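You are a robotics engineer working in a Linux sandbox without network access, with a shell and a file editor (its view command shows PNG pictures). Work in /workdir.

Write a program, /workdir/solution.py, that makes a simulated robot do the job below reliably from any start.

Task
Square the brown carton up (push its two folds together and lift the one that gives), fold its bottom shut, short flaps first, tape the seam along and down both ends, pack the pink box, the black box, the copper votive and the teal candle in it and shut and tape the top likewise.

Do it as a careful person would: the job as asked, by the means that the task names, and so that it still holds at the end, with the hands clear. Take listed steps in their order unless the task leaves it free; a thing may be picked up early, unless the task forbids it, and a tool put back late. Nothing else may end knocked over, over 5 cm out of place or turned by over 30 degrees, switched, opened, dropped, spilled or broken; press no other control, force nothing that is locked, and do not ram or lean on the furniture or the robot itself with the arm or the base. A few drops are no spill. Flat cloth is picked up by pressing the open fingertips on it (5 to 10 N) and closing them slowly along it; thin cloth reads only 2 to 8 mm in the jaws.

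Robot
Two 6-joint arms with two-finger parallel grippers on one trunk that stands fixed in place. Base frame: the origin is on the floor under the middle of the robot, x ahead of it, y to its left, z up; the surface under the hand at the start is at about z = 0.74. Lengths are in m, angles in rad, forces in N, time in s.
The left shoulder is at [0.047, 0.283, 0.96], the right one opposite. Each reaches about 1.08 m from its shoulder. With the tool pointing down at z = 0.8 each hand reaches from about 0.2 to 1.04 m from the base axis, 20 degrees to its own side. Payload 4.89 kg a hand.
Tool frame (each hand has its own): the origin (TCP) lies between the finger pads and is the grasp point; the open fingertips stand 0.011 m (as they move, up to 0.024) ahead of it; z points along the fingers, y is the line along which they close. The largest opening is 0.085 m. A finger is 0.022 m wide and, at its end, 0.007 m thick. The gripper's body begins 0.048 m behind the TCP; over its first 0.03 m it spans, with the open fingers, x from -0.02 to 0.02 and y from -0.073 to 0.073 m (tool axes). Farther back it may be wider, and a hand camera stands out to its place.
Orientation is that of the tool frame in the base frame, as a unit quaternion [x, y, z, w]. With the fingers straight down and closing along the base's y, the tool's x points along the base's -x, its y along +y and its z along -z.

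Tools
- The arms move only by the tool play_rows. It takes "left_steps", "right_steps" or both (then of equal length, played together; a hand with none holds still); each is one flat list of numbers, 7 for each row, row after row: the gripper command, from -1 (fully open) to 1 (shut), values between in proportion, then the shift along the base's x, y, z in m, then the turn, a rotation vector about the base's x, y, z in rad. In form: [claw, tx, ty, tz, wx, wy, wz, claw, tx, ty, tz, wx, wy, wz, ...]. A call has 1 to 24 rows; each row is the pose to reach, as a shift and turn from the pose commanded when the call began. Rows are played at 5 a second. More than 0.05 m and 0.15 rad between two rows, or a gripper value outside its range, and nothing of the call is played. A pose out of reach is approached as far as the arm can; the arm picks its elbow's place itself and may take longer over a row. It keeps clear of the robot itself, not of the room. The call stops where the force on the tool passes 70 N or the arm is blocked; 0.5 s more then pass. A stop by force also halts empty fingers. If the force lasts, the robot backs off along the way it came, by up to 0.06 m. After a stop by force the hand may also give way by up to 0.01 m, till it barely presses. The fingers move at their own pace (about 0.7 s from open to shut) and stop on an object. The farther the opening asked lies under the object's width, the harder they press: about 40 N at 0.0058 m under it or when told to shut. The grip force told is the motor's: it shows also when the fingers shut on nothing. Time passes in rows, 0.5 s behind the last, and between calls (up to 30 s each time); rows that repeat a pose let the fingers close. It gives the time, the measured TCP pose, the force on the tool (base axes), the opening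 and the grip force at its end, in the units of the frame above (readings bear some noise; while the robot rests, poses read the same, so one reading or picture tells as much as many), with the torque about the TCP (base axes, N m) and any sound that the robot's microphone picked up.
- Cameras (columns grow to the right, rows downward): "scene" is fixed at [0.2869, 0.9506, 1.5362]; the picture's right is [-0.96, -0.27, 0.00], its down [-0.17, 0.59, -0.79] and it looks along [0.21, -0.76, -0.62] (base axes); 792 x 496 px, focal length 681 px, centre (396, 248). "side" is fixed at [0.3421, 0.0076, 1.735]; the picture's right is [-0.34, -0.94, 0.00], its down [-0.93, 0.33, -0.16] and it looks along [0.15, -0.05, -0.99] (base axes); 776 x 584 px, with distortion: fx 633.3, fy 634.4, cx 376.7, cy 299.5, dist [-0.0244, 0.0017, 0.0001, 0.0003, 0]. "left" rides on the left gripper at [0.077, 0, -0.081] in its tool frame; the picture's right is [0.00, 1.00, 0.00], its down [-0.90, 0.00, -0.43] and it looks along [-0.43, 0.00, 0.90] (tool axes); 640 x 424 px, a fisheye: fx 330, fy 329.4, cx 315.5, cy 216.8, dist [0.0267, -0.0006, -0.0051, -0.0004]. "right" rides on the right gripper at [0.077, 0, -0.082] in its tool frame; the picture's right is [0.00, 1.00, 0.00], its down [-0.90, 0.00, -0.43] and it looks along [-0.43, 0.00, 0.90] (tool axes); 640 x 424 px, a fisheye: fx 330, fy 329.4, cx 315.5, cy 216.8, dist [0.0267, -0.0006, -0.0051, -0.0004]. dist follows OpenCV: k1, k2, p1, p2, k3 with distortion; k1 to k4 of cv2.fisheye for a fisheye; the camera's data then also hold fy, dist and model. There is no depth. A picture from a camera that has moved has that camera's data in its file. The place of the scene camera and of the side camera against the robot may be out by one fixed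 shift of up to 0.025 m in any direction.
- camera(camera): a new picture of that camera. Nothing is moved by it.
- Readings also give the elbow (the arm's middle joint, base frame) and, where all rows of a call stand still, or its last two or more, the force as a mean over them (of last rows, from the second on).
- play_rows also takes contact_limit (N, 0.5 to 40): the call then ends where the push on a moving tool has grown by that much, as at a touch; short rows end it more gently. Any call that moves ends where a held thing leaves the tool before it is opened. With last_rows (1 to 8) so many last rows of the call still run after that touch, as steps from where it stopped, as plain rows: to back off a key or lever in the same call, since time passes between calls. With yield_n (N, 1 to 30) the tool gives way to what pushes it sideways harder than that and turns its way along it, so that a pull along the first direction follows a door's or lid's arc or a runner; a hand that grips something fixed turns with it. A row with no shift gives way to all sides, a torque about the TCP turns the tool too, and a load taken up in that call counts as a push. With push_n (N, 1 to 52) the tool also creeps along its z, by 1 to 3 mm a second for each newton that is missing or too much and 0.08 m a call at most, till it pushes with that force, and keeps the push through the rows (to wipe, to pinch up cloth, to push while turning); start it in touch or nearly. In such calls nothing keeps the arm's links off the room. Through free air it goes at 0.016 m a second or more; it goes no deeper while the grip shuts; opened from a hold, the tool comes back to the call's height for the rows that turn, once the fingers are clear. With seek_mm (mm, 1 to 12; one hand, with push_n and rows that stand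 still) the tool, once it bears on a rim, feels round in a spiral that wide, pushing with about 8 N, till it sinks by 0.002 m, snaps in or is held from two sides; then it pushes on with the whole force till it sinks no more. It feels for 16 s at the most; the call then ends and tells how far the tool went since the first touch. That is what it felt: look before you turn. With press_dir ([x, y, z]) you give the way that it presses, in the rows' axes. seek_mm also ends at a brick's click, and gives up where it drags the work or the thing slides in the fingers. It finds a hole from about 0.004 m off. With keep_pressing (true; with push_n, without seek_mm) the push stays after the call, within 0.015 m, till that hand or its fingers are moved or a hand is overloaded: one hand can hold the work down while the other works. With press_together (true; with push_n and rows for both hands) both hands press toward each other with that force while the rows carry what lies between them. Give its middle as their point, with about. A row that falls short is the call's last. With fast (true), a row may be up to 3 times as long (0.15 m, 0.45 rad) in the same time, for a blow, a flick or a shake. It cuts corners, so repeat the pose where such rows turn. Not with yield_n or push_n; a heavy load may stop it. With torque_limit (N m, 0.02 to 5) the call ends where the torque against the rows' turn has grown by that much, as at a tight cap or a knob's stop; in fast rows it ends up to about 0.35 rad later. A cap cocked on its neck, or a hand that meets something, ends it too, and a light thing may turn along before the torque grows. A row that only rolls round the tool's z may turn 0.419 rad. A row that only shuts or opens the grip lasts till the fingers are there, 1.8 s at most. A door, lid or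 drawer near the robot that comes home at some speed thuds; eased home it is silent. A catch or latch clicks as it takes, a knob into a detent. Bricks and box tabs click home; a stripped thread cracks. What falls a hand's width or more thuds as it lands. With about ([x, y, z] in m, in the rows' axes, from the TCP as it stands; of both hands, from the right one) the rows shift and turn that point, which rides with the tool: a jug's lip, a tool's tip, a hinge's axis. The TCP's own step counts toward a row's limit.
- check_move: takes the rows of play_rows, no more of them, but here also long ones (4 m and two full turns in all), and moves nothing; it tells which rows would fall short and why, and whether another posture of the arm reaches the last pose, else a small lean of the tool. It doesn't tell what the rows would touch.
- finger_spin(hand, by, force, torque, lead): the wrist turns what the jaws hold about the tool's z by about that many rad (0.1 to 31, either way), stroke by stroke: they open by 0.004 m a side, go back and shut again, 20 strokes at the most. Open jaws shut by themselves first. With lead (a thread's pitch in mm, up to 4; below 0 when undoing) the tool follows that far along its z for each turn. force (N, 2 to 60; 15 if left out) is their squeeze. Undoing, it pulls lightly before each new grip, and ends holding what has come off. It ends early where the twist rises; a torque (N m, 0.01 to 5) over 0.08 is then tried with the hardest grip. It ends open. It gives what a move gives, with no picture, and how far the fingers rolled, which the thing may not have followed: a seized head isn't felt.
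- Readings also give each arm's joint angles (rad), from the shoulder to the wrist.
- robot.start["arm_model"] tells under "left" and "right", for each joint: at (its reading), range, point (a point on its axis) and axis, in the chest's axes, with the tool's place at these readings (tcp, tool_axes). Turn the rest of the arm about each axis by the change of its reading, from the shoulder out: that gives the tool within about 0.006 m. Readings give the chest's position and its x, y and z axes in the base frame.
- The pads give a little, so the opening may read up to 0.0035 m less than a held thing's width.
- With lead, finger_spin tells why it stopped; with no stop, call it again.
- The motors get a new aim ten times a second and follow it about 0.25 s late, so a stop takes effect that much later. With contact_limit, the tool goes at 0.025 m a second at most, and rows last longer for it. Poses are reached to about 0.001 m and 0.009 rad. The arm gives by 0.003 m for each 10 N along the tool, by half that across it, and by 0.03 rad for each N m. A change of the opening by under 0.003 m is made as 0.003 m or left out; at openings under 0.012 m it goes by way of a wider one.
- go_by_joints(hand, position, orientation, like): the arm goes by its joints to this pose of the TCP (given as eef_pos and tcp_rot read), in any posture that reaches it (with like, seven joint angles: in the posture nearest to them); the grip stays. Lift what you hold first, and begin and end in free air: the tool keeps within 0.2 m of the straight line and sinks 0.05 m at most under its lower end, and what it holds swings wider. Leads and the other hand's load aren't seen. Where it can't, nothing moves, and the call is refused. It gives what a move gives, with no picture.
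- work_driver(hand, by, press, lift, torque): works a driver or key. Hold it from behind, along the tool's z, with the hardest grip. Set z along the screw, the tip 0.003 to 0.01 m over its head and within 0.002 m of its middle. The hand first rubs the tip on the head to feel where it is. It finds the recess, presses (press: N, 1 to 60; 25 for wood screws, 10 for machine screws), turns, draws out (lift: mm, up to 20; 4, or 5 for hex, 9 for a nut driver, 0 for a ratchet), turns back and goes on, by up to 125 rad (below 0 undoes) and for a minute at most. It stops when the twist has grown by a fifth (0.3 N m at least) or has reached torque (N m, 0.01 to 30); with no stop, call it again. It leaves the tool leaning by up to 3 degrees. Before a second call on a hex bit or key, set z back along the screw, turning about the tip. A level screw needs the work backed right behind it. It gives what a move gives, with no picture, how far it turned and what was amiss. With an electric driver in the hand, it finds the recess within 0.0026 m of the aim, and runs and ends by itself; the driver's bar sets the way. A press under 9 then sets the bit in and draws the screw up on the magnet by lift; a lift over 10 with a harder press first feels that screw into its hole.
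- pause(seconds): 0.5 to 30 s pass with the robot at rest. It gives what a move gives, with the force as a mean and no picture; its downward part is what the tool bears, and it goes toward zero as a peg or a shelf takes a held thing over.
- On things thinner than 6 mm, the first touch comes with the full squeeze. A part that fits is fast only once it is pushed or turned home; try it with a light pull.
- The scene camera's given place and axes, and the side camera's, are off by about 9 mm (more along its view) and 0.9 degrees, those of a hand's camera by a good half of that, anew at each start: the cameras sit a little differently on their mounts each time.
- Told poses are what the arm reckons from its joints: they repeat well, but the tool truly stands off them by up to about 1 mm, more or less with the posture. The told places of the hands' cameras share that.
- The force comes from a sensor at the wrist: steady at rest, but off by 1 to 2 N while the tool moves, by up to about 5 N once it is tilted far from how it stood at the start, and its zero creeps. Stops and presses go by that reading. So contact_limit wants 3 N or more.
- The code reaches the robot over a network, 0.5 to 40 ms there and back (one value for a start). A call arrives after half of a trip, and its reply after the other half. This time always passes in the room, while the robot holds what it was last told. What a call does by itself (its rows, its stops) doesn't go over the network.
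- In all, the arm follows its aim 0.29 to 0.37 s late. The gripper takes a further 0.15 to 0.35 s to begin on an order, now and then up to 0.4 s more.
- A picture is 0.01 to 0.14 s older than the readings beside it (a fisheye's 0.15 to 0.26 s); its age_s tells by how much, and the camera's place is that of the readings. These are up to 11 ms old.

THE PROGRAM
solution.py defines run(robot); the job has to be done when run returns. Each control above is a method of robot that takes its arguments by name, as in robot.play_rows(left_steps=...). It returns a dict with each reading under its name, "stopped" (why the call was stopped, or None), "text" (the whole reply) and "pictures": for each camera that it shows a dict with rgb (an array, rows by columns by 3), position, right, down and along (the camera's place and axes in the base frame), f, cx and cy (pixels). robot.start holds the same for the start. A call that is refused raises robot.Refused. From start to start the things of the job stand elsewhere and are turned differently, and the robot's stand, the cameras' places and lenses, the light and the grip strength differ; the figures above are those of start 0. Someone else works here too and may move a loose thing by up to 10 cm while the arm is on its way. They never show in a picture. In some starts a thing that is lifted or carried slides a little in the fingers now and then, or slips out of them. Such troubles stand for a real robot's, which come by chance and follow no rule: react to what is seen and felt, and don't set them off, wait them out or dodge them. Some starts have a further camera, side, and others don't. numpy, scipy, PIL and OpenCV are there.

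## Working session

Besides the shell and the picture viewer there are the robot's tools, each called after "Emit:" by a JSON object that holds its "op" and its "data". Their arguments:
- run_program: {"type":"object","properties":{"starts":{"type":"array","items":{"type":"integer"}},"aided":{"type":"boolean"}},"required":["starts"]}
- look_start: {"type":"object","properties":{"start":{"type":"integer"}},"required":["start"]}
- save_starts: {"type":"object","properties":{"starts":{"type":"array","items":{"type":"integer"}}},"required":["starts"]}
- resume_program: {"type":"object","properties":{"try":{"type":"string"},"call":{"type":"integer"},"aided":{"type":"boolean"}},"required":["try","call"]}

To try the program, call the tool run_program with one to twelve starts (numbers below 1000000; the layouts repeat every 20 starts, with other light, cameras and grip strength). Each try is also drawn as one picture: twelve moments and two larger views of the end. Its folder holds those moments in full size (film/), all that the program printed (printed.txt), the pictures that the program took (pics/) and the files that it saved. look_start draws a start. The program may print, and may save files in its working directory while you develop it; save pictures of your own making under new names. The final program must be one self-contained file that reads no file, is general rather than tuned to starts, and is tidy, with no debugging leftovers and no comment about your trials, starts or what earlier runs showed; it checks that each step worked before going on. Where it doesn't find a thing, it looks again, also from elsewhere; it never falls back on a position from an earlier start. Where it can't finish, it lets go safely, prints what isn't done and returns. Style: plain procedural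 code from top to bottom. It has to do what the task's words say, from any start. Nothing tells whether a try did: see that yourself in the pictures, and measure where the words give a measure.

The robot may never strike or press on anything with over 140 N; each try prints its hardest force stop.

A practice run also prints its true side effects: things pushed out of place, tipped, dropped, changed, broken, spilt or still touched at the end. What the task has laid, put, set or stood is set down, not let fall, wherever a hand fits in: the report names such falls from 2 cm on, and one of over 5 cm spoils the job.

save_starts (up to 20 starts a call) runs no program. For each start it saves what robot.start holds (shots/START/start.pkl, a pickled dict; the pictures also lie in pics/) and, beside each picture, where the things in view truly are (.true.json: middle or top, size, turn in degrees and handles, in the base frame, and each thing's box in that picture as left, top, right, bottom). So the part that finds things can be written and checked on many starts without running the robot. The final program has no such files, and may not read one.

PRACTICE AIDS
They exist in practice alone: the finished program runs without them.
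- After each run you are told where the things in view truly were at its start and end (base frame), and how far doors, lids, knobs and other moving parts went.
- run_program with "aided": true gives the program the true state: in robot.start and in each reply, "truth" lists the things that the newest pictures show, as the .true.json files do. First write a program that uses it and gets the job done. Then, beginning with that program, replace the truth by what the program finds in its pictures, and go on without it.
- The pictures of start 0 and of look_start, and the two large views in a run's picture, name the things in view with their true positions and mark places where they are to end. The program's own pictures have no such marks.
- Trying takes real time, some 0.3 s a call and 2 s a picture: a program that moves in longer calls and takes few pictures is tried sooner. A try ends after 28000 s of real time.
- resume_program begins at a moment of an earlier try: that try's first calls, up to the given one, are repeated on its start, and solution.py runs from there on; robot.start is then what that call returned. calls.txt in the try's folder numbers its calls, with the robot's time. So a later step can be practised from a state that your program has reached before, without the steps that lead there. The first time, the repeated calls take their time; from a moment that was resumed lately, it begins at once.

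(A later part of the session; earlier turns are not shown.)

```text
truly, parts that move: brown carton right top flap turns from 90 (shut) to 0 (open) degrees: -0 at the start, -48.2 to 90 on the way, 89.9 at the end; brown carton back top flap turns from 90 (shut) to 0 (open) degrees: 0 at the start, -46.7 to 90.3 on the way, 90.2 at the end; brown carton right wall turns from 90 (shut) to 0 (open) degrees: 2 at the start, 2 to 135 on the way, 87.7 at the end; brown carton back wall turns from 90 (shut) to 0 (open) degrees: 178 at the start, 45 to 178 on the way, 92.3 at the end; brown carton right bottom flap turns from 90 (shut) to 0 (open) degrees: -0 at the start, -0.5 to 92.1 on the way, 89.7 at the end; brown carton back bottom flap turns from 90 (shut) to 0 (open) degrees: 0 at the start, 0 to 90.3 on the way, 90 at the end; brown carton left bottom flap turns from 90 (shut) to 0 (open) degrees: 0 at the start, -0.1 to 91.8 on the way, 89.7 at the end; brown carton front bottom flap turns from 90 (shut) to 0 (open) degrees: 0 at the start, 0 to 90.3 on the way, 90 at the end
The carton is set up, packed and taped.

start 710: the program ran to its end; ended at 906 s after 394 calls; force stops 0; side effects: none; picture: runs/075_start710/film.png
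truly, at the start (base frame, m): brown carton middle [0.456, 0.314, 0.742], turned -94.0 degrees; pink box middle [0.517, -0.006, 0.763], turned 13.0 degrees; brown carton inside top [0.412, 0.317, 0.823], turned -94.0 degrees; black box middle [0.648, -0.021, 0.757], turned 14.0 degrees; copper votive middle [0.474, -0.113, 0.771], turned 135.0 degrees; teal candle middle [0.39, -0.035, 0.773], turned 108.0 degrees; red tape gun middle [0.437, 0.551, 0.769], turned 13.0 degrees; brown carton left top flap middle [0.545, 0.333, 0.748], turned to 0.0 degrees (shut 90.0, open 0.0); brown carton left wall middle [0.458, 0.339, 0.748], turned to 2.0 degrees (shut 90.0, open 0.0); brown carton front top flap middle [0.547, 0.307, 0.742], turned to 0.0 degrees (shut 90.0, open 0.0); brown carton left bottom flap middle [0.371, 0.345, 0.748], turned to 0.0 degrees (shut 90.0, open 0.0); video lamp switch middle [0.7, -0.352, 1.033], slid to 0.008 (shut 0.0, open 0.008); brown carton back top flap middle [0.536, 0.148, 0.751], turned to 0.0 degrees (shut 90.0, open 0.0); brown carton front bottom flap middle [0.365, 0.32, 0.742], turned to 0.0 degrees (shut 90.0, open 0.0); carton leaflet middle [0.758, 0.256, 0.873], turned -83.0 degrees; brown carton back wall middle [0.445, 0.154, 0.751], turned to 178.0 degrees (shut 90.0, open 0.0)
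truly, at the end (base frame, m): brown carton middle [0.378, 0.088, 0.792], turned 14.0 degrees; pink box middle [0.43, 0.045, 0.77], turned 105.0 degrees; brown carton inside top [0.397, 0.008, 0.748], turned 14.0 degrees; black box middle [0.375, -0.03, 0.764], turned 105.0 degrees; copper votive middle [0.451, -0.028, 0.778], turned 2.0 degrees; teal candle middle [0.354, 0.045, 0.78], turned -72.0 degrees; brown carton front top flap middle [0.387, 0.048, 0.843], turned to 90.2 degrees (shut 90.0, open 0.0); brown carton back top flap middle [0.414, -0.03, 0.843], turned to 90.2 degrees (shut 90.0, open 0.0); brown carton left top flap middle [0.336, -0.006, 0.839], turned to 89.9 degrees (shut 90.0, open 0.0); brown carton right top flap middle [0.465, 0.024, 0.839], turned to 89.9 degrees (shut 90.0, open 0.0); brown carton back wall middle [0.424, -0.07, 0.792], turned to 92.4 degrees (shut 90.0, open 0.0); brown carton left wall middle [0.297, -0.017, 0.792], turned to 87.6 degrees (shut 90.0, open 0.0); brown carton right wall middle [0.504, 0.035, 0.792], turned to 87.6 degrees (shut 90.0, open 0.0); brown carton left bottom flap middle [0.336, -0.006, 0.745], turned to 89.7 degrees (shut 90.0, open 0.0); brown carton front bottom flap middle [0.387, 0.048, 0.742], turned to 90.0 degrees (shut 90.0, open 0.0); brown carton back bottom flap middle [0.414, -0.03, 0.742], turned to 90.0 degrees (shut 90.0, open 0.0)
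truly, parts that move: brown carton left top flap turns from 90 (shut) to 0 (open) degrees: 0 at the start, -44.6 to 90.6 on the way, 89.9 at the end; brown carton left wall turns from 90 (shut) to 0 (open) degrees: 2 at the start, 2 to 135 on the way, 87.6 at the end; brown carton front top flap turns from 90 (shut) to 0 (open) degrees: 0 at the start, -45 to 90.3 on the way, 90.2 at the end; brown carton left bottom flap turns from 90 (shut) to 0 (open) degrees: 0 at the start, -0.5 to 92.5 on the way, 89.7 at the end; video lamp switch slides from 0 (shut) to 8 (open) mm: 8 at the start, 8 to 8 on the way, 8 at the end; brown carton back top flap turns from 90 (shut) to 0 (open) degrees: 0 at the start, -45.8 to 90.3 on the way, 90.2 at the end; brown carton front bottom flap turns from 90 (shut) to 0 (open) degrees: 0 at the start, 0 to 90.3 on the way, 90 at the end; brown carton back wall turns from 90 (shut) to 0 (open) degrees: 178 at the start, 45 to 178 on the way, 92.4 at the end
The carton is set up, packed and taped.

start 716: the program ran to its end; ended at 873 s after 343 calls; force stops 0; side effects: none; picture: runs/075_start716/film.png
truly, at the start (base frame, m): brown carton middle [0.325, 0.148, 0.742], turned -88.0 degrees; pink box middle [0.375, -0.142, 0.763], turned 1.0 degrees; brown carton inside top [0.28, 0.146, 0.823], turned -88.0 degrees; black box middle [0.619, -0.202, 0.757], turned 116.0 degrees; copper votive middle [0.273, -0.183, 0.771], turned 13.0 degrees; teal candle middle [0.407, -0.251, 0.773], turned -139.0 degrees; video lamp switch middle [0.65, -0.502, 1.033], slid to 0.008 (shut 0.0, open 0.008); carton leaflet middle [0.711, 0.165, 0.873], turned -83.0 degrees; red tape gun middle [0.41, 0.378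, 0.769], turned 9.0 degrees; brown carton left top flap middle [0.411, 0.176, 0.748], turned to 0.0 degrees (shut 90.0, open 0.0); brown carton front top flap middle [0.416, 0.151, 0.742], turned to 0.0 degrees (shut 90.0, open 0.0); brown carton right top flap middle [0.419, -0.034, 0.745], turned to -0.0 degrees (shut 90.0, open 0.0); brown carton left wall middle [0.324, 0.173, 0.748], turned to 2.0 degrees (shut 90.0, open 0.0); brown carton back top flap middle [0.422, -0.009, 0.751], turned to 0.0 degrees (shut 90.0, open 0.0)
truly, at the end (base frame, m): brown carton middle [0.351, 0.074, 0.792], turned 14.0 degrees; pink box middle [0.403, 0.032, 0.77], turned 104.0 degrees; brown carton inside top [0.371, -0.005, 0.748], turned 14.0 degrees; black box middle [0.348, -0.041, 0.764], turned 104.0 degrees; copper votive middle [0.196, -0.236, 0.764], turned -89.0 degrees; teal candle middle [0.403, -0.246, 0.773], turned 41.0 degrees; brown carton back top flap middle [0.401, -0.097, 0.881], turned to -20.2 degrees (shut 90.0, open 0.0); brown carton back wall middle [0.397, -0.083, 0.792], turned to 92.3 degrees (shut 90.0, open 0.0); brown carton left top flap middle [0.258, -0.035, 0.878], turned to -19.2 degrees (shut 90.0, open 0.0); brown carton right top flap middle [0.492, 0.026, 0.877], turned to -21.6 degrees (shut 90.0, open 0.0); brown carton back bottom flap middle [0.387, -0.044, 0.742], turned to 90.1 degrees (shut 90.0, open 0.0); brown carton left wall middle [0.271, -0.031, 0.792], turned to 87.7 degrees (shut 90.0, open 0.0); brown carton right wall middle [0.478, 0.021, 0.792], turned to 87.7 degrees (shut 90.0, open 0.0); brown carton left bottom flap middle [0.31, -0.019, 0.746], turned to 89.8 degrees (shut 90.0, open 0.0); brown carton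 right bottom flap middle [0.439, 0.01, 0.746], turned to 89.8 degrees (shut 90.0, open 0.0); brown carton front top flap middle [0.348, 0.087, 0.881], turned to -20.1 degrees (shut 90.0, open 0.0)
truly, parts that move: video lamp switch slides from 0 (shut) to 8 (open) mm: 8 at the start, 8 to 8 on the way, 8 at the end; brown carton left top flap turns from 90 (shut) to 0 (open) degrees: 0 at the start, -43.3 to 0 on the way, -19.2 at the end; brown carton front top flap turns from 90 (shut) to 0 (open) degrees: 0 at the start, -44.8 to 3 on the way, -20.1 at the end; brown carton right top flap turns from 90 (shut) to 0 (open) degrees: -0 at the start, -48.4 to -0 on the way, -21.6 at the end; brown carton left wall turns from 90 (shut) to 0 (open) degrees: 2 at the start, 2 to 135 on the way, 87.7 at the end; brown carton back top flap turns from 90 (shut) to 0 (open) degrees: 0 at the start, -45.5 to 1.6 on the way, -20.2 at the end; brown carton back wall turns from 90 (shut) to 0 (open) degrees: 178 at the start, 45 to 178 on the way, 92.3 at the end; brown carton back bottom flap turns from 90 (shut) to 0 (open) degrees: 0 at the start, 0 to 90.3 on the way, 90.1 at the end
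Stopped: the copper votive could not be packed. Not done: pack the goods; fold its top shut; tape its top.

start 717: the program ran to its end; ended at 754 s after 329 calls; force stops 0; side effects: none; picture: runs/075_start717/film.png
truly, at the start (base frame, m): brown carton middle [0.572, 0.183, 0.742], turned -89.0 degrees; pink box middle [0.569, -0.149, 0.763], turned -9.0 degrees; brown carton inside top [0.527, 0.182, 0.823], turned -89.0 degrees; black box middle [0.55, -0.246, 0.757], turned -49.0 degrees; copper votive middle [0.395, -0.101, 0.771], turned 59.0 degrees; teal candle middle [0.367, -0.264, 0.773], turned 177.0 degrees; red tape gun middle [0.547, 0.402, 0.769], turned 5.0 degrees; brown carton left top flap middle [0.659, 0.21, 0.748], turned to 0.0 degrees (shut 90.0, open 0.0); brown carton back wall middle [0.575, 0.024, 0.751], turned to 178.0 degrees (shut 90.0, open 0.0); brown carton back bottom flap middle [0.484, 0.022, 0.751], turned to 0.0 degrees (shut 90.0, open 0.0); brown carton front top flap middle [0.663, 0.185, 0.742], turned to 0.0 degrees (shut 90.0, open 0.0); brown carton left wall middle [0.571, 0.209, 0.748], turned to 2.0 degrees (shut 90.0, open 0.0); brown carton back top flap middle [0.667, 0.026, 0.751], turned to 0.0 degrees (shut 90.0, open 0.0); brown carton left bottom flap middle [0.484, 0.207, 0.748], turned to 0.0 degrees (shut 90.0, open 0.0); carton leaflet middle [0.851, -0.006, 0.873], turned -92.0 degrees; brown carton front bottom flap middle [0.48, 0.181, 0.742], turned to 0.0 degrees (shut 90.0, open 0.0)
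truly, at the end (base frame, m): brown carton middle [0.463, 0.123, 0.792], turned 19.0 degrees; pink box middle [0.518, 0.086, 0.77], turned -71.0 degrees; brown carton inside top [0.489, 0.046, 0.748], turned 19.0 degrees; black box middle [0.47, 0.005, 0.764], turned -71.0 degrees; copper votive middle [0.545, 0.014, 0.778], turned -28.0 degrees; teal candle middle [0.442, 0.078, 0.78], turned -74.0 degrees; brown carton front top flap middle [0.476, 0.085, 0.843], turned to 90.2 degrees (shut 90.0, open 0.0); brown carton left top flap middle [0.429, 0.027, 0.839], turned to 89.9 degrees (shut 90.0, open 0.0); brown carton back top flap middle [0.508, 0.009, 0.843], turned to 90.2 degrees (shut 90.0, open 0.0); brown carton right top flap middle [0.555, 0.066, 0.839], turned to 89.9 degrees (shut 90.0, open 0.0); brown carton left wall middle [0.391, 0.013, 0.792], turned to 87.7 degrees (shut 90.0, open 0.0); brown carton back wall middle [0.521, -0.03, 0.792], turned to 92.3 degrees (shut 90.0, open 0.0); brown carton right wall middle [0.593, 0.081, 0.792], turned to 87.7 degrees (shut 90.0, open 0.0); brown carton left bottom flap middle [0.429, 0.027, 0.745], turned to 89.7 degrees (shut 90.0, open 0.0); brown carton front bottom flap middle [0.476, 0.085, 0.742], turned to 90.0 degrees (shut 90.0, open 0.0); brown carton back bottom flap middle [0.508, 0.009, 0.742], turned to 90.0 degrees (shut 90.0, open 0.0)
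truly, parts that move: brown carton left top flap turns from 90 (shut) to 0 (open) degrees: 0 at the start, -41.3 to 91.2 on the way, 89.9 at the end; brown carton back wall turns from 90 (shut) to 0 (open) degrees: 178 at the start, 45 to 178 on the way, 92.3 at the end; brown carton back bottom flap turns from 90 (shut) to 0 (open) degrees: 0 at the start, 0 to 90.3 on the way, 90 at the end; brown carton front top flap turns from 90 (shut) to 0 (open) degrees: 0 at the start, -47.1 to 90.3 on the way, 90.2 at the end; brown carton left wall turns from 90 (shut) to 0 (open) degrees: 2 at the start, 2 to 135 on the way, 87.7 at the end; brown carton back top flap turns from 90 (shut) to 0 (open) degrees: 0 at the start, -43.5 to 90.3 on the way, 90.2 at the end; brown carton left bottom flap turns from 90 (shut) to 0 (open) degrees: 0 at the start, -0.3 to 92.5 on the way, 89.7 at the end; brown carton front bottom flap turns from 90 (shut) to 0 (open) degrees: 0 at the start, 0 to 90.3 on the way, 90 at the end
The carton is set up, packed and taped.

start 718: the program ran to its end; ended at 762 s after 323 calls; force stops 0; side effects: none; picture: runs/075_start718/film.png
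truly, at the start (base frame, m): brown carton middle [0.44, 0.158, 0.742], turned -69.0 degrees; pink box middle [0.475, -0.168, 0.763], turned -79.0 degrees; brown carton inside top [0.399, 0.142, 0.823], turned -69.0 degrees; black box middle [0.586, -0.229, 0.757], turned -179.0 degrees; copper votive middle [0.335, -0.186, 0.771], turned -73.0 degrees; teal candle middle [0.393, -0.284, 0.773], turned 137.0 degrees; red tape gun middle [0.553, 0.401, 0.769], turned -13.0 degrees; brown carton left top flap middle [0.513, 0.213, 0.748], turned to 0.0 degrees (shut 90.0, open 0.0); brown carton front top flap middle [0.525, 0.191, 0.742], turned to 0.0 degrees (shut 90.0, open 0.0); carton leaflet middle [0.828, 0.025, 0.873], turned -82.0 degrees; brown carton back top flap middle [0.583, 0.042, 0.751], turned to 0.0 degrees (shut 90.0, open 0.0); brown carton left wall middle [0.431, 0.182, 0.748], turned to 2.0 degrees (shut 90.0, open 0.0); brown carton right top flap middle [0.588, 0.017, 0.745], turned to -0.0 degrees (shut 90.0, open 0.0); brown carton back wall middle [0.498, 0.009, 0.751], turned to 178.0 degrees (shut 90.0, open 0.0); brown carton right bottom flap middle [0.425, -0.046, 0.745], turned to -0.0 degrees (shut 90.0, open 0.0); brown carton right wall middle [0.507, -0.014, 0.745], turned to 2.0 degrees (shut 90.0, open 0.0)
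truly, at the end (base frame, m): brown carton middle [0.426, 0.097, 0.792], turned 14.0 degrees; pink box middle [0.477, 0.055, 0.77], turned 105.0 degrees; brown carton inside top [0.446, 0.018, 0.748], turned 14.0 degrees; black box middle [0.423, -0.02, 0.764], turned 104.0 degrees; copper votive middle [0.498, -0.017, 0.778], turned -163.0 degrees; teal candle middle [0.401, 0.055, 0.78], turned -118.0 degrees; brown carton front top flap middle [0.436, 0.058, 0.843], turned to 90.2 degrees (shut 90.0, open 0.0); brown carton back top flap middle [0.462, -0.02, 0.843], turned to 90.2 degrees (shut 90.0, open 0.0); brown carton left top flap middle [0.384, 0.004, 0.839], turned to 89.9 degrees (shut 90.0, open 0.0); brown carton right top flap middle [0.513, 0.033, 0.839], turned to 89.9 degrees (shut 90.0, open 0.0); brown carton back wall middle [0.472, -0.06, 0.792], turned to 92.4 degrees (shut 90.0, open 0.0); brown carton left wall middle [0.345, -0.007, 0.792], turned to 87.6 degrees (shut 90.0, open 0.0); brown carton right wall middle [0.553, 0.045, 0.792], turned to 87.6 degrees (shut 90.0, open 0.0); brown carton front bottom flap middle [0.436, 0.058, 0.742], turned to 90.0 degrees (shut 90.0, open 0.0); brown carton left bottom flap middle [0.384, 0.004, 0.745], turned to 89.7 degrees (shut 90.0, open 0.0); brown carton back bottom flap middle [0.462, -0.02, 0.742], turned to 90.0 degrees (shut 90.0, open 0.0)
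truly, parts that move: brown carton left top flap turns from 90 (shut) to 0 (open) degrees: 0 at the start, -44.3 to 90.2 on the way, 89.9 at the end; brown carton front top flap turns from 90 (shut) to 0 (open) degrees: 0 at the start, -45.3 to 90.3 on the way, 90.2 at the end; brown carton back top flap turns from 90 (shut) to 0 (open) degrees: 0 at the start, -45.5 to 90.3 on the way, 90.2 at the end; brown carton left wall turns from 90 (shut) to 0 (open) degrees: 2 at the start, 2 to 135 on the way, 87.6 at the end; brown carton right top flap turns from 90 (shut) to 0 (open) degrees: -0 at the start, -47.3 to 90 on the way, 89.9 at the end; brown carton back wall turns from 90 (shut) to 0 (open) degrees: 178 at the start, 45 to 178 on the way, 92.4 at the end; brown carton right bottom flap turns from 90 (shut) to 0 (open) degrees: -0 at the start, -0 to 92.9 on the way, 89.7 at the end; brown carton right wall turns from 90 (shut) to 0 (open) degrees: 2 at the start, 2 to 135 on the way, 87.6 at the end
The carton is set up, packed and taped.

start 719: the program ran to its end; ended at 852 s after 369 calls; force stops 0; side effects: none; picture: runs/075_start719/film.png
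truly, at the start (base frame, m): brown carton middle [0.451, 0.196, 0.742], turned -104.0 degrees; pink box middle [0.318, -0.22, 0.763], turned -24.0 degrees; brown carton inside top [0.408, 0.207, 0.823], turned -104.0 degrees; black box middle [0.38, -0.109, 0.757], turned 137.0 degrees; copper votive middle [0.465, -0.112, 0.771], turned 2.0 degrees; teal candle middle [0.546, -0.142, 0.773], turned -37.0 degrees; video lamp switch middle [0.65, -0.452, 1.033], slid to 0.008 (shut 0.0, open 0.008); red tape gun middle [0.431, 0.429, 0.769], turned 1.0 degrees; carton leaflet middle [0.736, 0.15, 0.873], turned -82.0 degrees; brown carton back top flap middle [0.5, 0.019, 0.751], turned to 0.0 degrees (shut 90.0, open 0.0); brown carton left top flap middle [0.542, 0.199, 0.748], turned to 0.0 degrees (shut 90.0, open 0.0); brown carton right wall middle [0.405, 0.017, 0.745], turned to 2.0 degrees (shut 90.0, open 0.0); brown carton left wall middle [0.457, 0.221, 0.748], turned to 2.0 degrees (shut 90.0, open 0.0); brown carton back wall middle [0.412, 0.041, 0.751], turned to 178.0 degrees (shut 90.0, open 0.0); brown carton front top flap middle [0.54, 0.174, 0.742], turned to 0.0 degrees (shut 90.0, open 0.0); brown carton left bottom flap middle [0.373, 0.242, 0.748], turned to 0.0 degrees (shut 90.0, open 0.0)
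truly, at the end (base frame, m): brown carton middle [0.376, 0.055, 0.792], turned 14.0 degrees; pink box middle [0.428, 0.015, 0.77], turned 105.0 degrees; brown carton inside top [0.396, -0.024, 0.748], turned 14.0 degrees; black box middle [0.374, -0.061, 0.764], turned -76.0 degrees; copper votive middle [0.45, -0.059, 0.778], turned -43.0 degrees; teal candle middle [0.351, 0.014, 0.78], turned 158.0 degrees; brown carton front top flap middle [0.386, 0.016, 0.843], turned to 90.2 degrees (shut 90.0, open 0.0); brown carton back top flap middle [0.412, -0.062, 0.843], turned to 90.2 degrees (shut 90.0, open 0.0); brown carton left top flap middle [0.334, -0.038, 0.839], turned to 89.9 degrees (shut 90.0, open 0.0); brown carton right top flap middle [0.464, -0.009, 0.839], turned to 89.9 degrees (shut 90.0, open 0.0); brown carton back wall middle [0.422, -0.102, 0.792], turned to 92.4 degrees (shut 90.0, open 0.0); brown carton left wall middle [0.295, -0.049, 0.792], turned to 87.6 degrees (shut 90.0, open 0.0); brown carton right wall middle [0.503, 0.002, 0.792], turned to 87.6 degrees (shut 90.0, open 0.0); brown carton left bottom flap middle [0.334, -0.038, 0.745], turned to 89.7 degrees (shut 90.0, open 0.0); brown carton front bottom flap middle [0.386, 0.016, 0.742], turned to 90.0 degrees (shut 90.0, open 0.0); brown carton back bottom flap middle [0.412, -0.062, 0.742], turned to 90.0 degrees (shut 90.0, open 0.0)
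truly, parts that move: video lamp switch slides from 0 (shut) to 8 (open) mm: 8 at the start, 8 to 8 on the way, 8 at the end; brown carton back top flap turns from 90 (shut) to 0 (open) degrees: 0 at the start, -46 to 90.3 on the way, 90.2 at the end; brown carton left top flap turns from 90 (shut) to 0 (open) degrees: 0 at the start, -44.5 to 90.4 on the way, 89.9 at the end; brown carton right wall turns from 90 (shut) to 0 (open) degrees: 2 at the start, 2 to 135 on the way, 87.6 at the end; brown carton left wall turns from 90 (shut) to 0 (open) degrees: 2 at the start, 2 to 135 on the way, 87.6 at the end; brown carton back wall turns from 90 (shut) to 0 (open) degrees: 178 at the start, 45 to 178 on the way, 92.4 at the end; brown carton front top flap turns from 90 (shut) to 0 (open) degrees: 0 at the start, -44.4 to 90.3 on the way, 90.2 at the end; brown carton left bottom flap turns from 90 (shut) to 0 (open) degrees: 0 at the start, -0.4 to 92.7 on the way, 89.7 at the end
The carton is set up, packed and taped.

start 700: the program ran to its end; ended at 764 s after 334 calls; force stops 0; side effects: none; picture: runs/075_start700/film.png
truly, at the start (base frame, m): brown carton middle [0.545, 0.16, 0.742], turned -90.0 degrees; pink box middle [0.465, -0.274, 0.763], turned 117.0 degrees; brown carton inside top [0.5, 0.16, 0.823], turned -90.0 degrees; black box middle [0.645, -0.255, 0.757], turned 0.0 degrees; copper votive middle [0.512, -0.15, 0.771], turned 135.0 degrees; teal candle middle [0.559, -0.283, 0.773], turned 24.0 degrees; brown carton left wall middle [0.545, 0.185, 0.748], turned to 2.0 degrees (shut 90.0, open 0.0); red tape gun middle [0.549, 0.374, 0.769], turned 10.0 degrees; brown carton left top flap middle [0.632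, 0.185, 0.748], turned to 0.0 degrees (shut 90.0, open 0.0); brown carton left bottom flap middle [0.458, 0.185, 0.748], turned to 0.0 degrees (shut 90.0, open 0.0); brown carton right wall middle [0.545, -0.025, 0.745], turned to 2.0 degrees (shut 90.0, open 0.0); brown carton front top flap middle [0.636, 0.16, 0.742], turned to 0.0 degrees (shut 90.0, open 0.0); brown carton back wall middle [0.545, 0.0, 0.751], turned to 178.0 degrees (shut 90.0, open 0.0); brown carton front bottom flap middle [0.454, 0.16, 0.742], turned to 0.0 degrees (shut 90.0, open 0.0); brown carton right bottom flap middle [0.458, -0.025, 0.745], turned to -0.0 degrees (shut 90.0, open 0.0); brown carton back bottom flap middle [0.454, 0.0, 0.751], turned to 0.0 degrees (shut 90.0, open 0.0)
truly, at the end (base frame, m): brown carton middle [0.488, 0.142, 0.792], turned 14.0 degrees; pink box middle [0.539, 0.102, 0.77], turned -75.0 degrees; brown carton inside top [0.508, 0.063, 0.748], turned 14.0 degrees; black box middle [0.485, 0.025, 0.764], turned -76.0 degrees; copper votive middle [0.561, 0.025, 0.778], turned 90.0 degrees; teal candle middle [0.463, 0.103, 0.78], turned 129.0 degrees; brown carton front top flap middle [0.498, 0.102, 0.843], turned to 90.2 degrees (shut 90.0, open 0.0); brown carton back top flap middle [0.524, 0.024, 0.843], turned to 90.2 degrees (shut 90.0, open 0.0); brown carton left top flap middle [0.446, 0.049, 0.839], turned to 89.9 degrees (shut 90.0, open 0.0); brown carton right top flap middle [0.576, 0.078, 0.839], turned to 89.9 degrees (shut 90.0, open 0.0); brown carton back wall middle [0.534, -0.015, 0.792], turned to 92.4 degrees (shut 90.0, open 0.0); brown carton left wall middle [0.407, 0.037, 0.792], turned to 87.6 degrees (shut 90.0,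 open 0.0); brown carton right wall middle [0.615, 0.089, 0.792], turned to 87.6 degrees (shut 90.0, open 0.0); brown carton left bottom flap middle [0.446, 0.049, 0.745], turned to 89.7 degrees (shut 90.0, open 0.0); brown carton front bottom flap middle [0.498, 0.102, 0.742], turned to 90.0 degrees (shut 90.0, open 0.0); brown carton back bottom flap middle [0.524, 0.024, 0.742], turned to 90.0 degrees (shut 90.0, open 0.0)
truly, parts that move: brown carton left wall turns from 90 (shut) to 0 (open) degrees: 2 at the start, 2 to 135 on the way, 87.6 at the end; brown carton left top flap turns from 90 (shut) to 0 (open) degrees: 0 at the start, -44.9 to 90.3 on the way, 89.9 at the end; brown carton left bottom flap turns from 90 (shut) to 0 (open) degrees: 0 at the start, -0.1 to 92.9 on the way, 89.7 at the end; brown carton right wall turns from 90 (shut) to 0 (open) degrees: 2 at the start, 2 to 90.5 on the way, 87.6 at the end; brown carton front top flap turns from 90 (shut) to 0 (open) degrees: 0 at the start, -40.8 to 90.3 on the way, 90.2 at the end; brown carton back wall turns from 90 (shut) to 0 (open) degrees: 178 at the start, 45 to 178 on the way, 92.4 at the end; brown carton front bottom flap turns from 90 (shut) to 0 (open) degrees: 0 at the start, 0 to 90.3 on the way, 90 at the end; brown carton right bottom flap turns from 90 (shut) to 0 (open) degrees: -0 at the start, -0.4 to 93.2 on the way, 89.7 at the end
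The carton is set up, packed and taped.

start 701: the program ran to its end; ended at 815 s after 365 calls; force stops 0; side effects: none; picture: runs/075_start701/film.png
truly, at the start (base frame, m): brown carton middle [0.616, 0.249, 0.742], turned -100.0 degrees; pink box middle [0.548, -0.093, 0.763], turned -123.0 degrees; brown carton inside top [0.572, 0.257, 0.823], turned -100.0 degrees; black box middle [0.68, -0.137, 0.757], turned -122.0 degrees; copper votive middle [0.75, -0.015, 0.771], turned 84.0 degrees; teal candle middle [0.431, -0.128, 0.773], turned 147.0 degrees; red tape gun middle [0.607, 0.477, 0.769], turned 10.0 degrees; brown carton left wall middle [0.621, 0.274, 0.748], turned to 2.0 degrees (shut 90.0, open 0.0); brown carton left bottom flap middle [0.535, 0.289, 0.748], turned to 0.0 degrees (shut 90.0, open 0.0); brown carton left top flap middle [0.707, 0.259, 0.748], turned to 0.0 degrees (shut 90.0, open 0.0); brown carton front bottom flap middle [0.526, 0.265, 0.742], turned to 0.0 degrees (shut 90.0, open 0.0); brown carton front top flap middle [0.706, 0.233, 0.742], turned to 0.0 degrees (shut 90.0, open 0.0); brown carton right wall middle [0.584, 0.067, 0.745], turned to 2.0 degrees (shut 90.0, open 0.0); brown carton right bottom flap middle [0.498, 0.082, 0.745], turned to -0.0 degrees (shut 90.0, open 0.0); brown carton back wall middle [0.589, 0.092, 0.751], turned to 178.0 degrees (shut 90.0, open 0.0); brown carton right top flap middle [0.67, 0.052, 0.745], turned to -0.0 degrees (shut 90.0, open 0.0)
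truly, at the end (base frame, m): brown carton middle [0.508, 0.114, 0.792], turned 10.0 degrees; pink box middle [0.559, 0.07, 0.77], turned -79.0 degrees; brown carton inside top [0.523, 0.034, 0.748], turned 10.0 degrees; black box middle [0.498, -0.001, 0.764], turned -80.0 degrees; copper votive middle [0.574, -0.004, 0.778], turned -41.0 degrees; teal candle middle [0.483, 0.073, 0.78], turned -112.0 degrees; brown carton front top flap middle [0.516, 0.074, 0.843], turned to 90.0 degrees (shut 90.0, open 0.0); brown carton back top flap middle [0.537, -0.006, 0.843], turned to 90.2 degrees (shut 90.0, open 0.0); brown carton left top flap middle [0.461, 0.024, 0.839], turned to 89.9 degrees (shut 90.0, open 0.0); brown carton right top flap middle [0.591, 0.045, 0.839], turned to 89.9 degrees (shut 90.0, open 0.0); brown carton back wall middle [0.544, -0.046, 0.792], turned to 92.4 degrees (shut 90.0, open 0.0); brown carton left wall middle [0.421, 0.015, 0.792], turned to 87.6 degrees (shut 90.0, open 0.0); brown carton right wall middle [0.631, 0.053, 0.792], turned to 87.6 degrees (shut 90.0, open 0.0); brown carton left bottom flap middle [0.461, 0.024, 0.745], turned to 89.7 degrees (shut 90.0, open 0.0); brown carton front bottom flap middle [0.516, 0.074, 0.742], turned to 90.0 degrees (shut 90.0, open 0.0); brown carton back bottom flap middle [0.537, -0.006, 0.742], turned to 90.0 degrees (shut 90.0, open 0.0)
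truly, parts that move: brown carton left wall turns from 90 (shut) to 0 (open) degrees: 2 at the start, 2 to 135 on the way, 87.6 at the end; brown carton left bottom flap turns from 90 (shut) to 0 (open) degrees: 0 at the start, 0 to 91.8 on the way, 89.7 at the end; brown carton left top flap turns from 90 (shut) to 0 (open) degrees: 0 at the start, -47.2 to 90 on the way, 89.9 at the end; brown carton front bottom flap turns from 90 (shut) to 0 (open) degrees: 0 at the start, 0 to 90.3 on the way, 90 at the end; brown carton front top flap turns from 90 (shut) to 0 (open) degrees: 0 at the start, -44.5 to 90.3 on the way, 90 at the end; brown carton right wall turns from 90 (shut) to 0 (open) degrees: 2 at the start, 2 to 90.7 on the way, 87.6 at the end; brown carton right bottom flap turns from 90 (shut) to 0 (open) degrees: -0 at the start, -0.3 to 92.2 on the way, 89.7 at the end; brown carton back wall turns from 90 (shut) to 0 (open) degrees: 178 at the start, 45 to 178 on the way, 92.4 at the end
The carton is set up, packed and taped.

start 702: the program ran to its end; ended at 828 s after 382 calls; force stops 0; side effects: none; picture: runs/075_start702/film.png
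truly, at the start (base frame, m): brown carton middle [0.486, 0.236, 0.742], turned -76.0 degrees; pink box middle [0.396, -0.119, 0.763], turned -102.0 degrees; brown carton inside top [0.443, 0.225, 0.823], turned -76.0 degrees; black box middle [0.608, -0.044, 0.757], turned 19.0 degrees; copper votive middle [0.309, -0.079, 0.771], turned 149.0 degrees; teal candle middle [0.307, -0.25, 0.773], turned 167.0 degrees; brown carton right wall middle [0.531, 0.056, 0.745], turned to 2.0 degrees (shut 90.0, open 0.0); red tape gun middle [0.473, 0.454, 0.769], turned 3.0 degrees; video lamp switch middle [0.7, -0.452, 1.033], slid to 0.008 (shut 0.0, open 0.008); carton leaflet middle [0.82, 0.023, 0.873], turned -88.0 degrees; brown carton right bottom flap middle [0.446, 0.035, 0.745], turned to -0.0 degrees (shut 90.0, open 0.0); brown carton back wall middle [0.525, 0.081, 0.751], turned to 178.0 degrees (shut 90.0, open 0.0); brown carton right top flap middle [0.616, 0.078, 0.745], turned to -0.0 degrees (shut 90.0, open 0.0); brown carton back bottom flap middle [0.436, 0.059, 0.751], turned to 0.0 degrees (shut 90.0, open 0.0); brown carton back top flap middle [0.613, 0.103, 0.751], turned to 0.0 degrees (shut 90.0, open 0.0); brown carton left top flap middle [0.565, 0.282, 0.748], turned to 0.0 degrees (shut 90.0, open 0.0)
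truly, at the end (base frame, m): brown carton middle [0.469, 0.149, 0.792], turned 23.0 degrees; pink box middle [0.527, 0.116, 0.77], turned -66.0 degrees; brown carton inside top [0.501, 0.074, 0.748], turned 23.0 degrees; black box middle [0.484, 0.033, 0.764], turned -66.0 degrees; copper votive middle [0.558, 0.047, 0.778], turned 53.0 degrees; teal candle middle [0.451, 0.104, 0.78], turned -35.0 degrees; brown carton front top flap middle [0.485, 0.112, 0.843], turned to 90.2 degrees (shut 90.0, open 0.0); brown carton left top flap middle [0.443, 0.051, 0.839], turned to 89.9 degrees (shut 90.0, open 0.0); brown carton back top flap middle [0.523, 0.039, 0.843], turned to 90.2 degrees (shut 90.0, open 0.0); brown carton right top flap middle [0.566, 0.1, 0.839], turned to 89.9 degrees (shut 90.0, open 0.0); brown carton left wall middle [0.406, 0.034, 0.792], turned to 87.7 degrees (shut 90.0, open 0.0); brown carton back wall middle [0.539, 0.001, 0.792], turned to 92.3 degrees (shut 90.0, open 0.0); brown carton right wall middle [0.603, 0.117, 0.792], turned to 87.7 degrees (shut 90.0, open 0.0); brown carton left bottom flap middle [0.443, 0.051, 0.745], turned to 89.7 degrees (shut 90.0, open 0.0); brown carton front bottom flap middle [0.485, 0.112, 0.742], turned to 90.0 degrees (shut 90.0, open 0.0); brown carton back bottom flap middle [0.523, 0.039, 0.742], turned to 90.0 degrees (shut 90.0, open 0.0)
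truly, parts that move: brown carton right wall turns from 90 (shut) to 0 (open) degrees: 2 at the start, 2 to 90.5 on the way, 87.7 at the end; video lamp switch slides from 0 (shut) to 8 (open) mm: 8 at the start, 8 to 8 on the way, 8 at the end; brown carton right bottom flap turns from 90 (shut) to 0 (open) degrees: -0 at the start, -1.8 to 92.2 on the way, 89.7 at the end; brown carton back wall turns from 90 (shut) to 0 (open) degrees: 178 at the start, 45 to 178 on the way, 92.3 at the end; brown carton right top flap turns from 90 (shut) to 0 (open) degrees: -0 at the start, -44.5 to 90 on the way, 89.9 at the end; brown carton back bottom flap turns from 90 (shut) to 0 (open) degrees: 0 at the start, 0 to 90.3 on the way, 90 at the end; brown carton back top flap turns from 90 (shut) to 0 (open) degrees: 0 at the start, -44.2 to 90.3 on the way, 90.2 at the end; brown carton left top flap turns from 90 (shut) to 0 (open) degrees: 0 at the start, -45.9 to 90 on the way, 89.9 at the end
The carton is set up, packed and taped.

start 705: the program ran to its end; ended at 745 s after 332 calls; force stops 0; side effects: none; picture: runs/075_start705/film.png
truly, at the start (base frame, m): brown carton middle [0.495, 0.26, 0.742], turned -90.0 degrees; pink box middle [0.611, -0.085, 0.763], turned -166.0 degrees; brown carton inside top [0.45, 0.26, 0.823], turned -90.0 degrees; black box middle [0.465, -0.051, 0.757], turned 179.0 degrees; copper votive middle [0.5, -0.142, 0.771], turned -64.0 degrees; teal candle middle [0.411, -0.194, 0.773], turned -132.0 degrees; video lamp switch middle [0.75, -0.402, 1.033], slid to 0.008 (shut 0.0, open 0.008); brown carton right top flap middle [0.582, 0.075, 0.745], turned to -0.0 degrees (shut 90.0, open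 0.0); red tape gun middle [0.499, 0.474, 0.769], turned 10.0 degrees; brown carton back top flap middle [0.586, 0.1, 0.751], turned to 0.0 degrees (shut 90.0, open 0.0); brown carton right wall middle [0.495, 0.075, 0.745], turned to 2.0 degrees (shut 90.0, open 0.0); brown carton left top flap middle [0.582, 0.285, 0.748], turned to 0.0 degrees (shut 90.0, open 0.0); brown carton back wall middle [0.495, 0.1, 0.751], turned to 178.0 degrees (shut 90.0, open 0.0); brown carton left wall middle [0.495, 0.285, 0.748], turned to 2.0 degrees (shut 90.0, open 0.0); brown carton front top flap middle [0.586, 0.26, 0.742], turned to 0.0 degrees (shut 90.0, open 0.0); brown carton right bottom flap middle [0.408, 0.075, 0.745], turned to -0.0 degrees (shut 90.0, open 0.0)
truly, at the end (base frame, m): brown carton middle [0.47, 0.148, 0.792], turned 21.0 degrees; pink box middle [0.527, 0.114, 0.77], turned 112.0 degrees; brown carton inside top [0.5, 0.072, 0.748], turned 21.0 degrees; black box middle [0.482, 0.032, 0.764], turned 112.0 degrees; copper votive middle [0.558, 0.042, 0.778], turned -146.0 degrees; teal candle middle [0.452, 0.104, 0.78], turned -36.0 degrees; brown carton front top flap middle [0.485, 0.11, 0.843], turned to 90.2 degrees (shut 90.0, open 0.0); brown carton left top flap middle [0.44, 0.05, 0.839], turned to 89.9 degrees (shut 90.0, open 0.0); brown carton back top flap middle [0.521, 0.036, 0.843], turned to 90.2 degrees (shut 90.0, open 0.0); brown carton right top flap middle [0.565, 0.096, 0.839], turned to 89.9 degrees (shut 90.0, open 0.0); brown carton left wall middle [0.403, 0.033, 0.792], turned to 87.6 degrees (shut 90.0, open 0.0); brown carton back wall middle [0.535, -0.002, 0.792], turned to 92.4 degrees (shut 90.0, open 0.0);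 brown carton right wall middle [0.602, 0.112, 0.792], turned to 87.6 degrees (shut 90.0, open 0.0); brown carton left bottom flap middle [0.44, 0.05, 0.745], turned to 89.7 degrees (shut 90.0, open 0.0); brown carton front bottom flap middle [0.485, 0.11, 0.742], turned to 90.0 degrees (shut 90.0, open 0.0); brown carton back bottom flap middle [0.521, 0.036, 0.742], turned to 90.0 degrees (shut 90.0, open 0.0)
truly, parts that move: video lamp switch slides from 0 (shut) to 8 (open) mm: 8 at the start, 8 to 8 on the way, 8 at the end; brown carton right top flap turns from 90 (shut) to 0 (open) degrees: -0 at the start, -47.1 to 90 on the way, 89.9 at the end; brown carton back top flap turns from 90 (shut) to 0 (open) degrees: 0 at the start, -45 to 90.3 on the way, 90.2 at the end; brown carton right wall turns from 90 (shut) to 0 (open) degrees: 2 at the start, 2 to 90.4 on the way, 87.6 at the end; brown carton left top flap turns from 90 (shut) to 0 (open) degrees: 0 at the start, -44.5 to 90.9 on the way, 89.9 at the end; brown carton back wall turns from 90 (shut) to 0 (open) degrees: 178 at the start, 45 to 178 on the way, 92.4 at the end; brown carton left wall turns from 90 (shut) to 0 (open) degrees: 2 at the start, 2 to 135 on the way, 87.6 at the end; brown carton front top flap turns from 90 (shut) to 0 (open) degrees: 0 at the start, -45.8 to 90.3 on the way, 90.2 at the end
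The carton is set up, packed and taped.
```

```bash
cd /workdir && ls runs/075_start704 runs/075_start704/film && ls runs/075_start704/pics | tail -20 && tail -45 runs/075_start704/calls.txt | cut -c1-260
```

```text
runs/075_start704:
calls.txt
film
film.png
pics
printed.txt
solution.py

runs/075_start704/film:
00_0s.png
01_54s.png
02_90s.png
03_121s.png
04_158s.png
05_200s.png
06_264s.png
07_328s.png
08_415s.png
09_521s.png
10_676s.png
11_828s.png
311_left.json
311_left.png
315_left.json
315_left.png
317_left.json
317_left.png
365_left.json
365_left.png
371_left.json
371_left.png
373_left.json
373_left.png
375_left.json
375_left.png
390_left.json
390_left.png
392_left.json
392_left.png
420_left.json
420_left.png
336 744.2 s play_rows
337 746.0 s play_rows
338 747.2 s play_rows
339 748.5 s play_rows
340 749.7 s play_rows
341 750.9 s play_rows
342 755.0 s play_rows
343 757.4 s play_rows
344 759.3 s play_rows
345 759.3 s camera
346 763.9 s play_rows
347 763.9 s camera
348 766.1 s play_rows
349 767.3 s play_rows
350 768.5 s play_rows
351 769.7 s play_rows
352 771.0 s play_rows
353 772.2 s play_rows
354 773.4 s play_rows
355 774.6 s play_rows
356 775.9 s play_rows
357 777.1 s play_rows
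358 778.7 s play_rows
359 781.9 s play_rows
360 785.0 s play_rows
361 786.4 s play_rows
362 787.6 s play_rows
363 789.6 s play_rows
364 791.7 s play_rows
365 794.3 s play_rows
366 795.5 s play_rows
367 796.7 s play_rows
368 800.1 s play_rows
369 803.0 s play_rows
370 804.2 s play_rows
371 806.4 s play_rows
372 807.4 s play_rows
373 812.3 s play_rows
374 812.3 s camera
375 815.7 s play_rows
376 817.4 s play_rows
377 819.4 s play_rows
378 820.8 s play_rows
379 824.7 s play_rows
380 828.5 s play_rows
```

```bash
cd /workdir && ls runs/075_start716/pics | tail -50 | grep png && tail -75 runs/075_start716/calls.txt | cut -c1-220
```

```text
240_right.png
248_left.png
249_right.png
252_left.png
253_right.png
261_left.png
262_right.png
273_left.png
274_right.png
276_right.png
290_right.png
302_right.png
304_right.png
306_right.png
308_right.png
310_right.png
312_right.png
314_right.png
317_right.png
328_right.png
336_right.png
347_right.png
358_right.png
368_right.png
379_right.png
269 613.8 s camera
270 616.2 s play_rows
271 616.2 s camera
272 618.0 s play_rows
273 618.0 s camera
274 634.9 s play_rows
275 634.9 s camera
276 636.1 s play_rows
277 639.0 s play_rows
278 640.8 s play_rows
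279 642.9 s play_rows
280 648.3 s play_rows
281 653.2 s play_rows
282 655.1 s play_rows
283 657.1 s play_rows
284 673.4 s play_rows
285 673.4 s camera
286 674.7 s play_rows
287 677.5 s play_rows
288 679.8 s play_rows
289 681.3 s play_rows
290 683.1 s play_rows
291 684.0 s play_rows
292 685.3 s play_rows
293 685.4 s camera
294 686.6 s play_rows
295 689.5 s play_rows
296 691.5 s play_rows
297 693.5 s play_rows
298 699.0 s play_rows
299 704.0 s play_rows
300 705.6 s play_rows
301 707.6 s play_rows
302 724.7 s play_rows
303 724.7 s camera
304 726.0 s play_rows
305 728.8 s play_rows
306 731.0 s play_rows
307 733.1 s play_rows
308 738.5 s play_rows
309 743.5 s play_rows
310 745.3 s play_rows
311 747.4 s play_rows
312 764.0 s play_rows
313 764.1 s camera
314 765.3 s play_rows
315 768.1 s play_rows
316 770.4 s play_rows
317 772.4 s play_rows
318 777.9 s play_rows
319 782.8 s play_rows
320 784.7 s play_rows
321 786.7 s play_rows
322 803.3 s play_rows
323 803.4 s camera
324 804.6 s play_rows
325 807.4 s play_rows
326 809.6 s play_rows
327 811.7 s play_rows
328 817.1 s play_rows
329 822.1 s play_rows
330 823.9 s play_rows
331 826.0 s play_rows
332 842.8 s play_rows
333 842.8 s camera
334 844.0 s play_rows
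335 846.8 s play_rows
336 848.9 s play_rows
337 850.9 s play_rows
338 856.4 s play_rows
339 861.3 s play_rows
340 863.1 s play_rows
341 865.2 s play_rows
342 869.0 s play_rows
343 872.9 s play_rows
```

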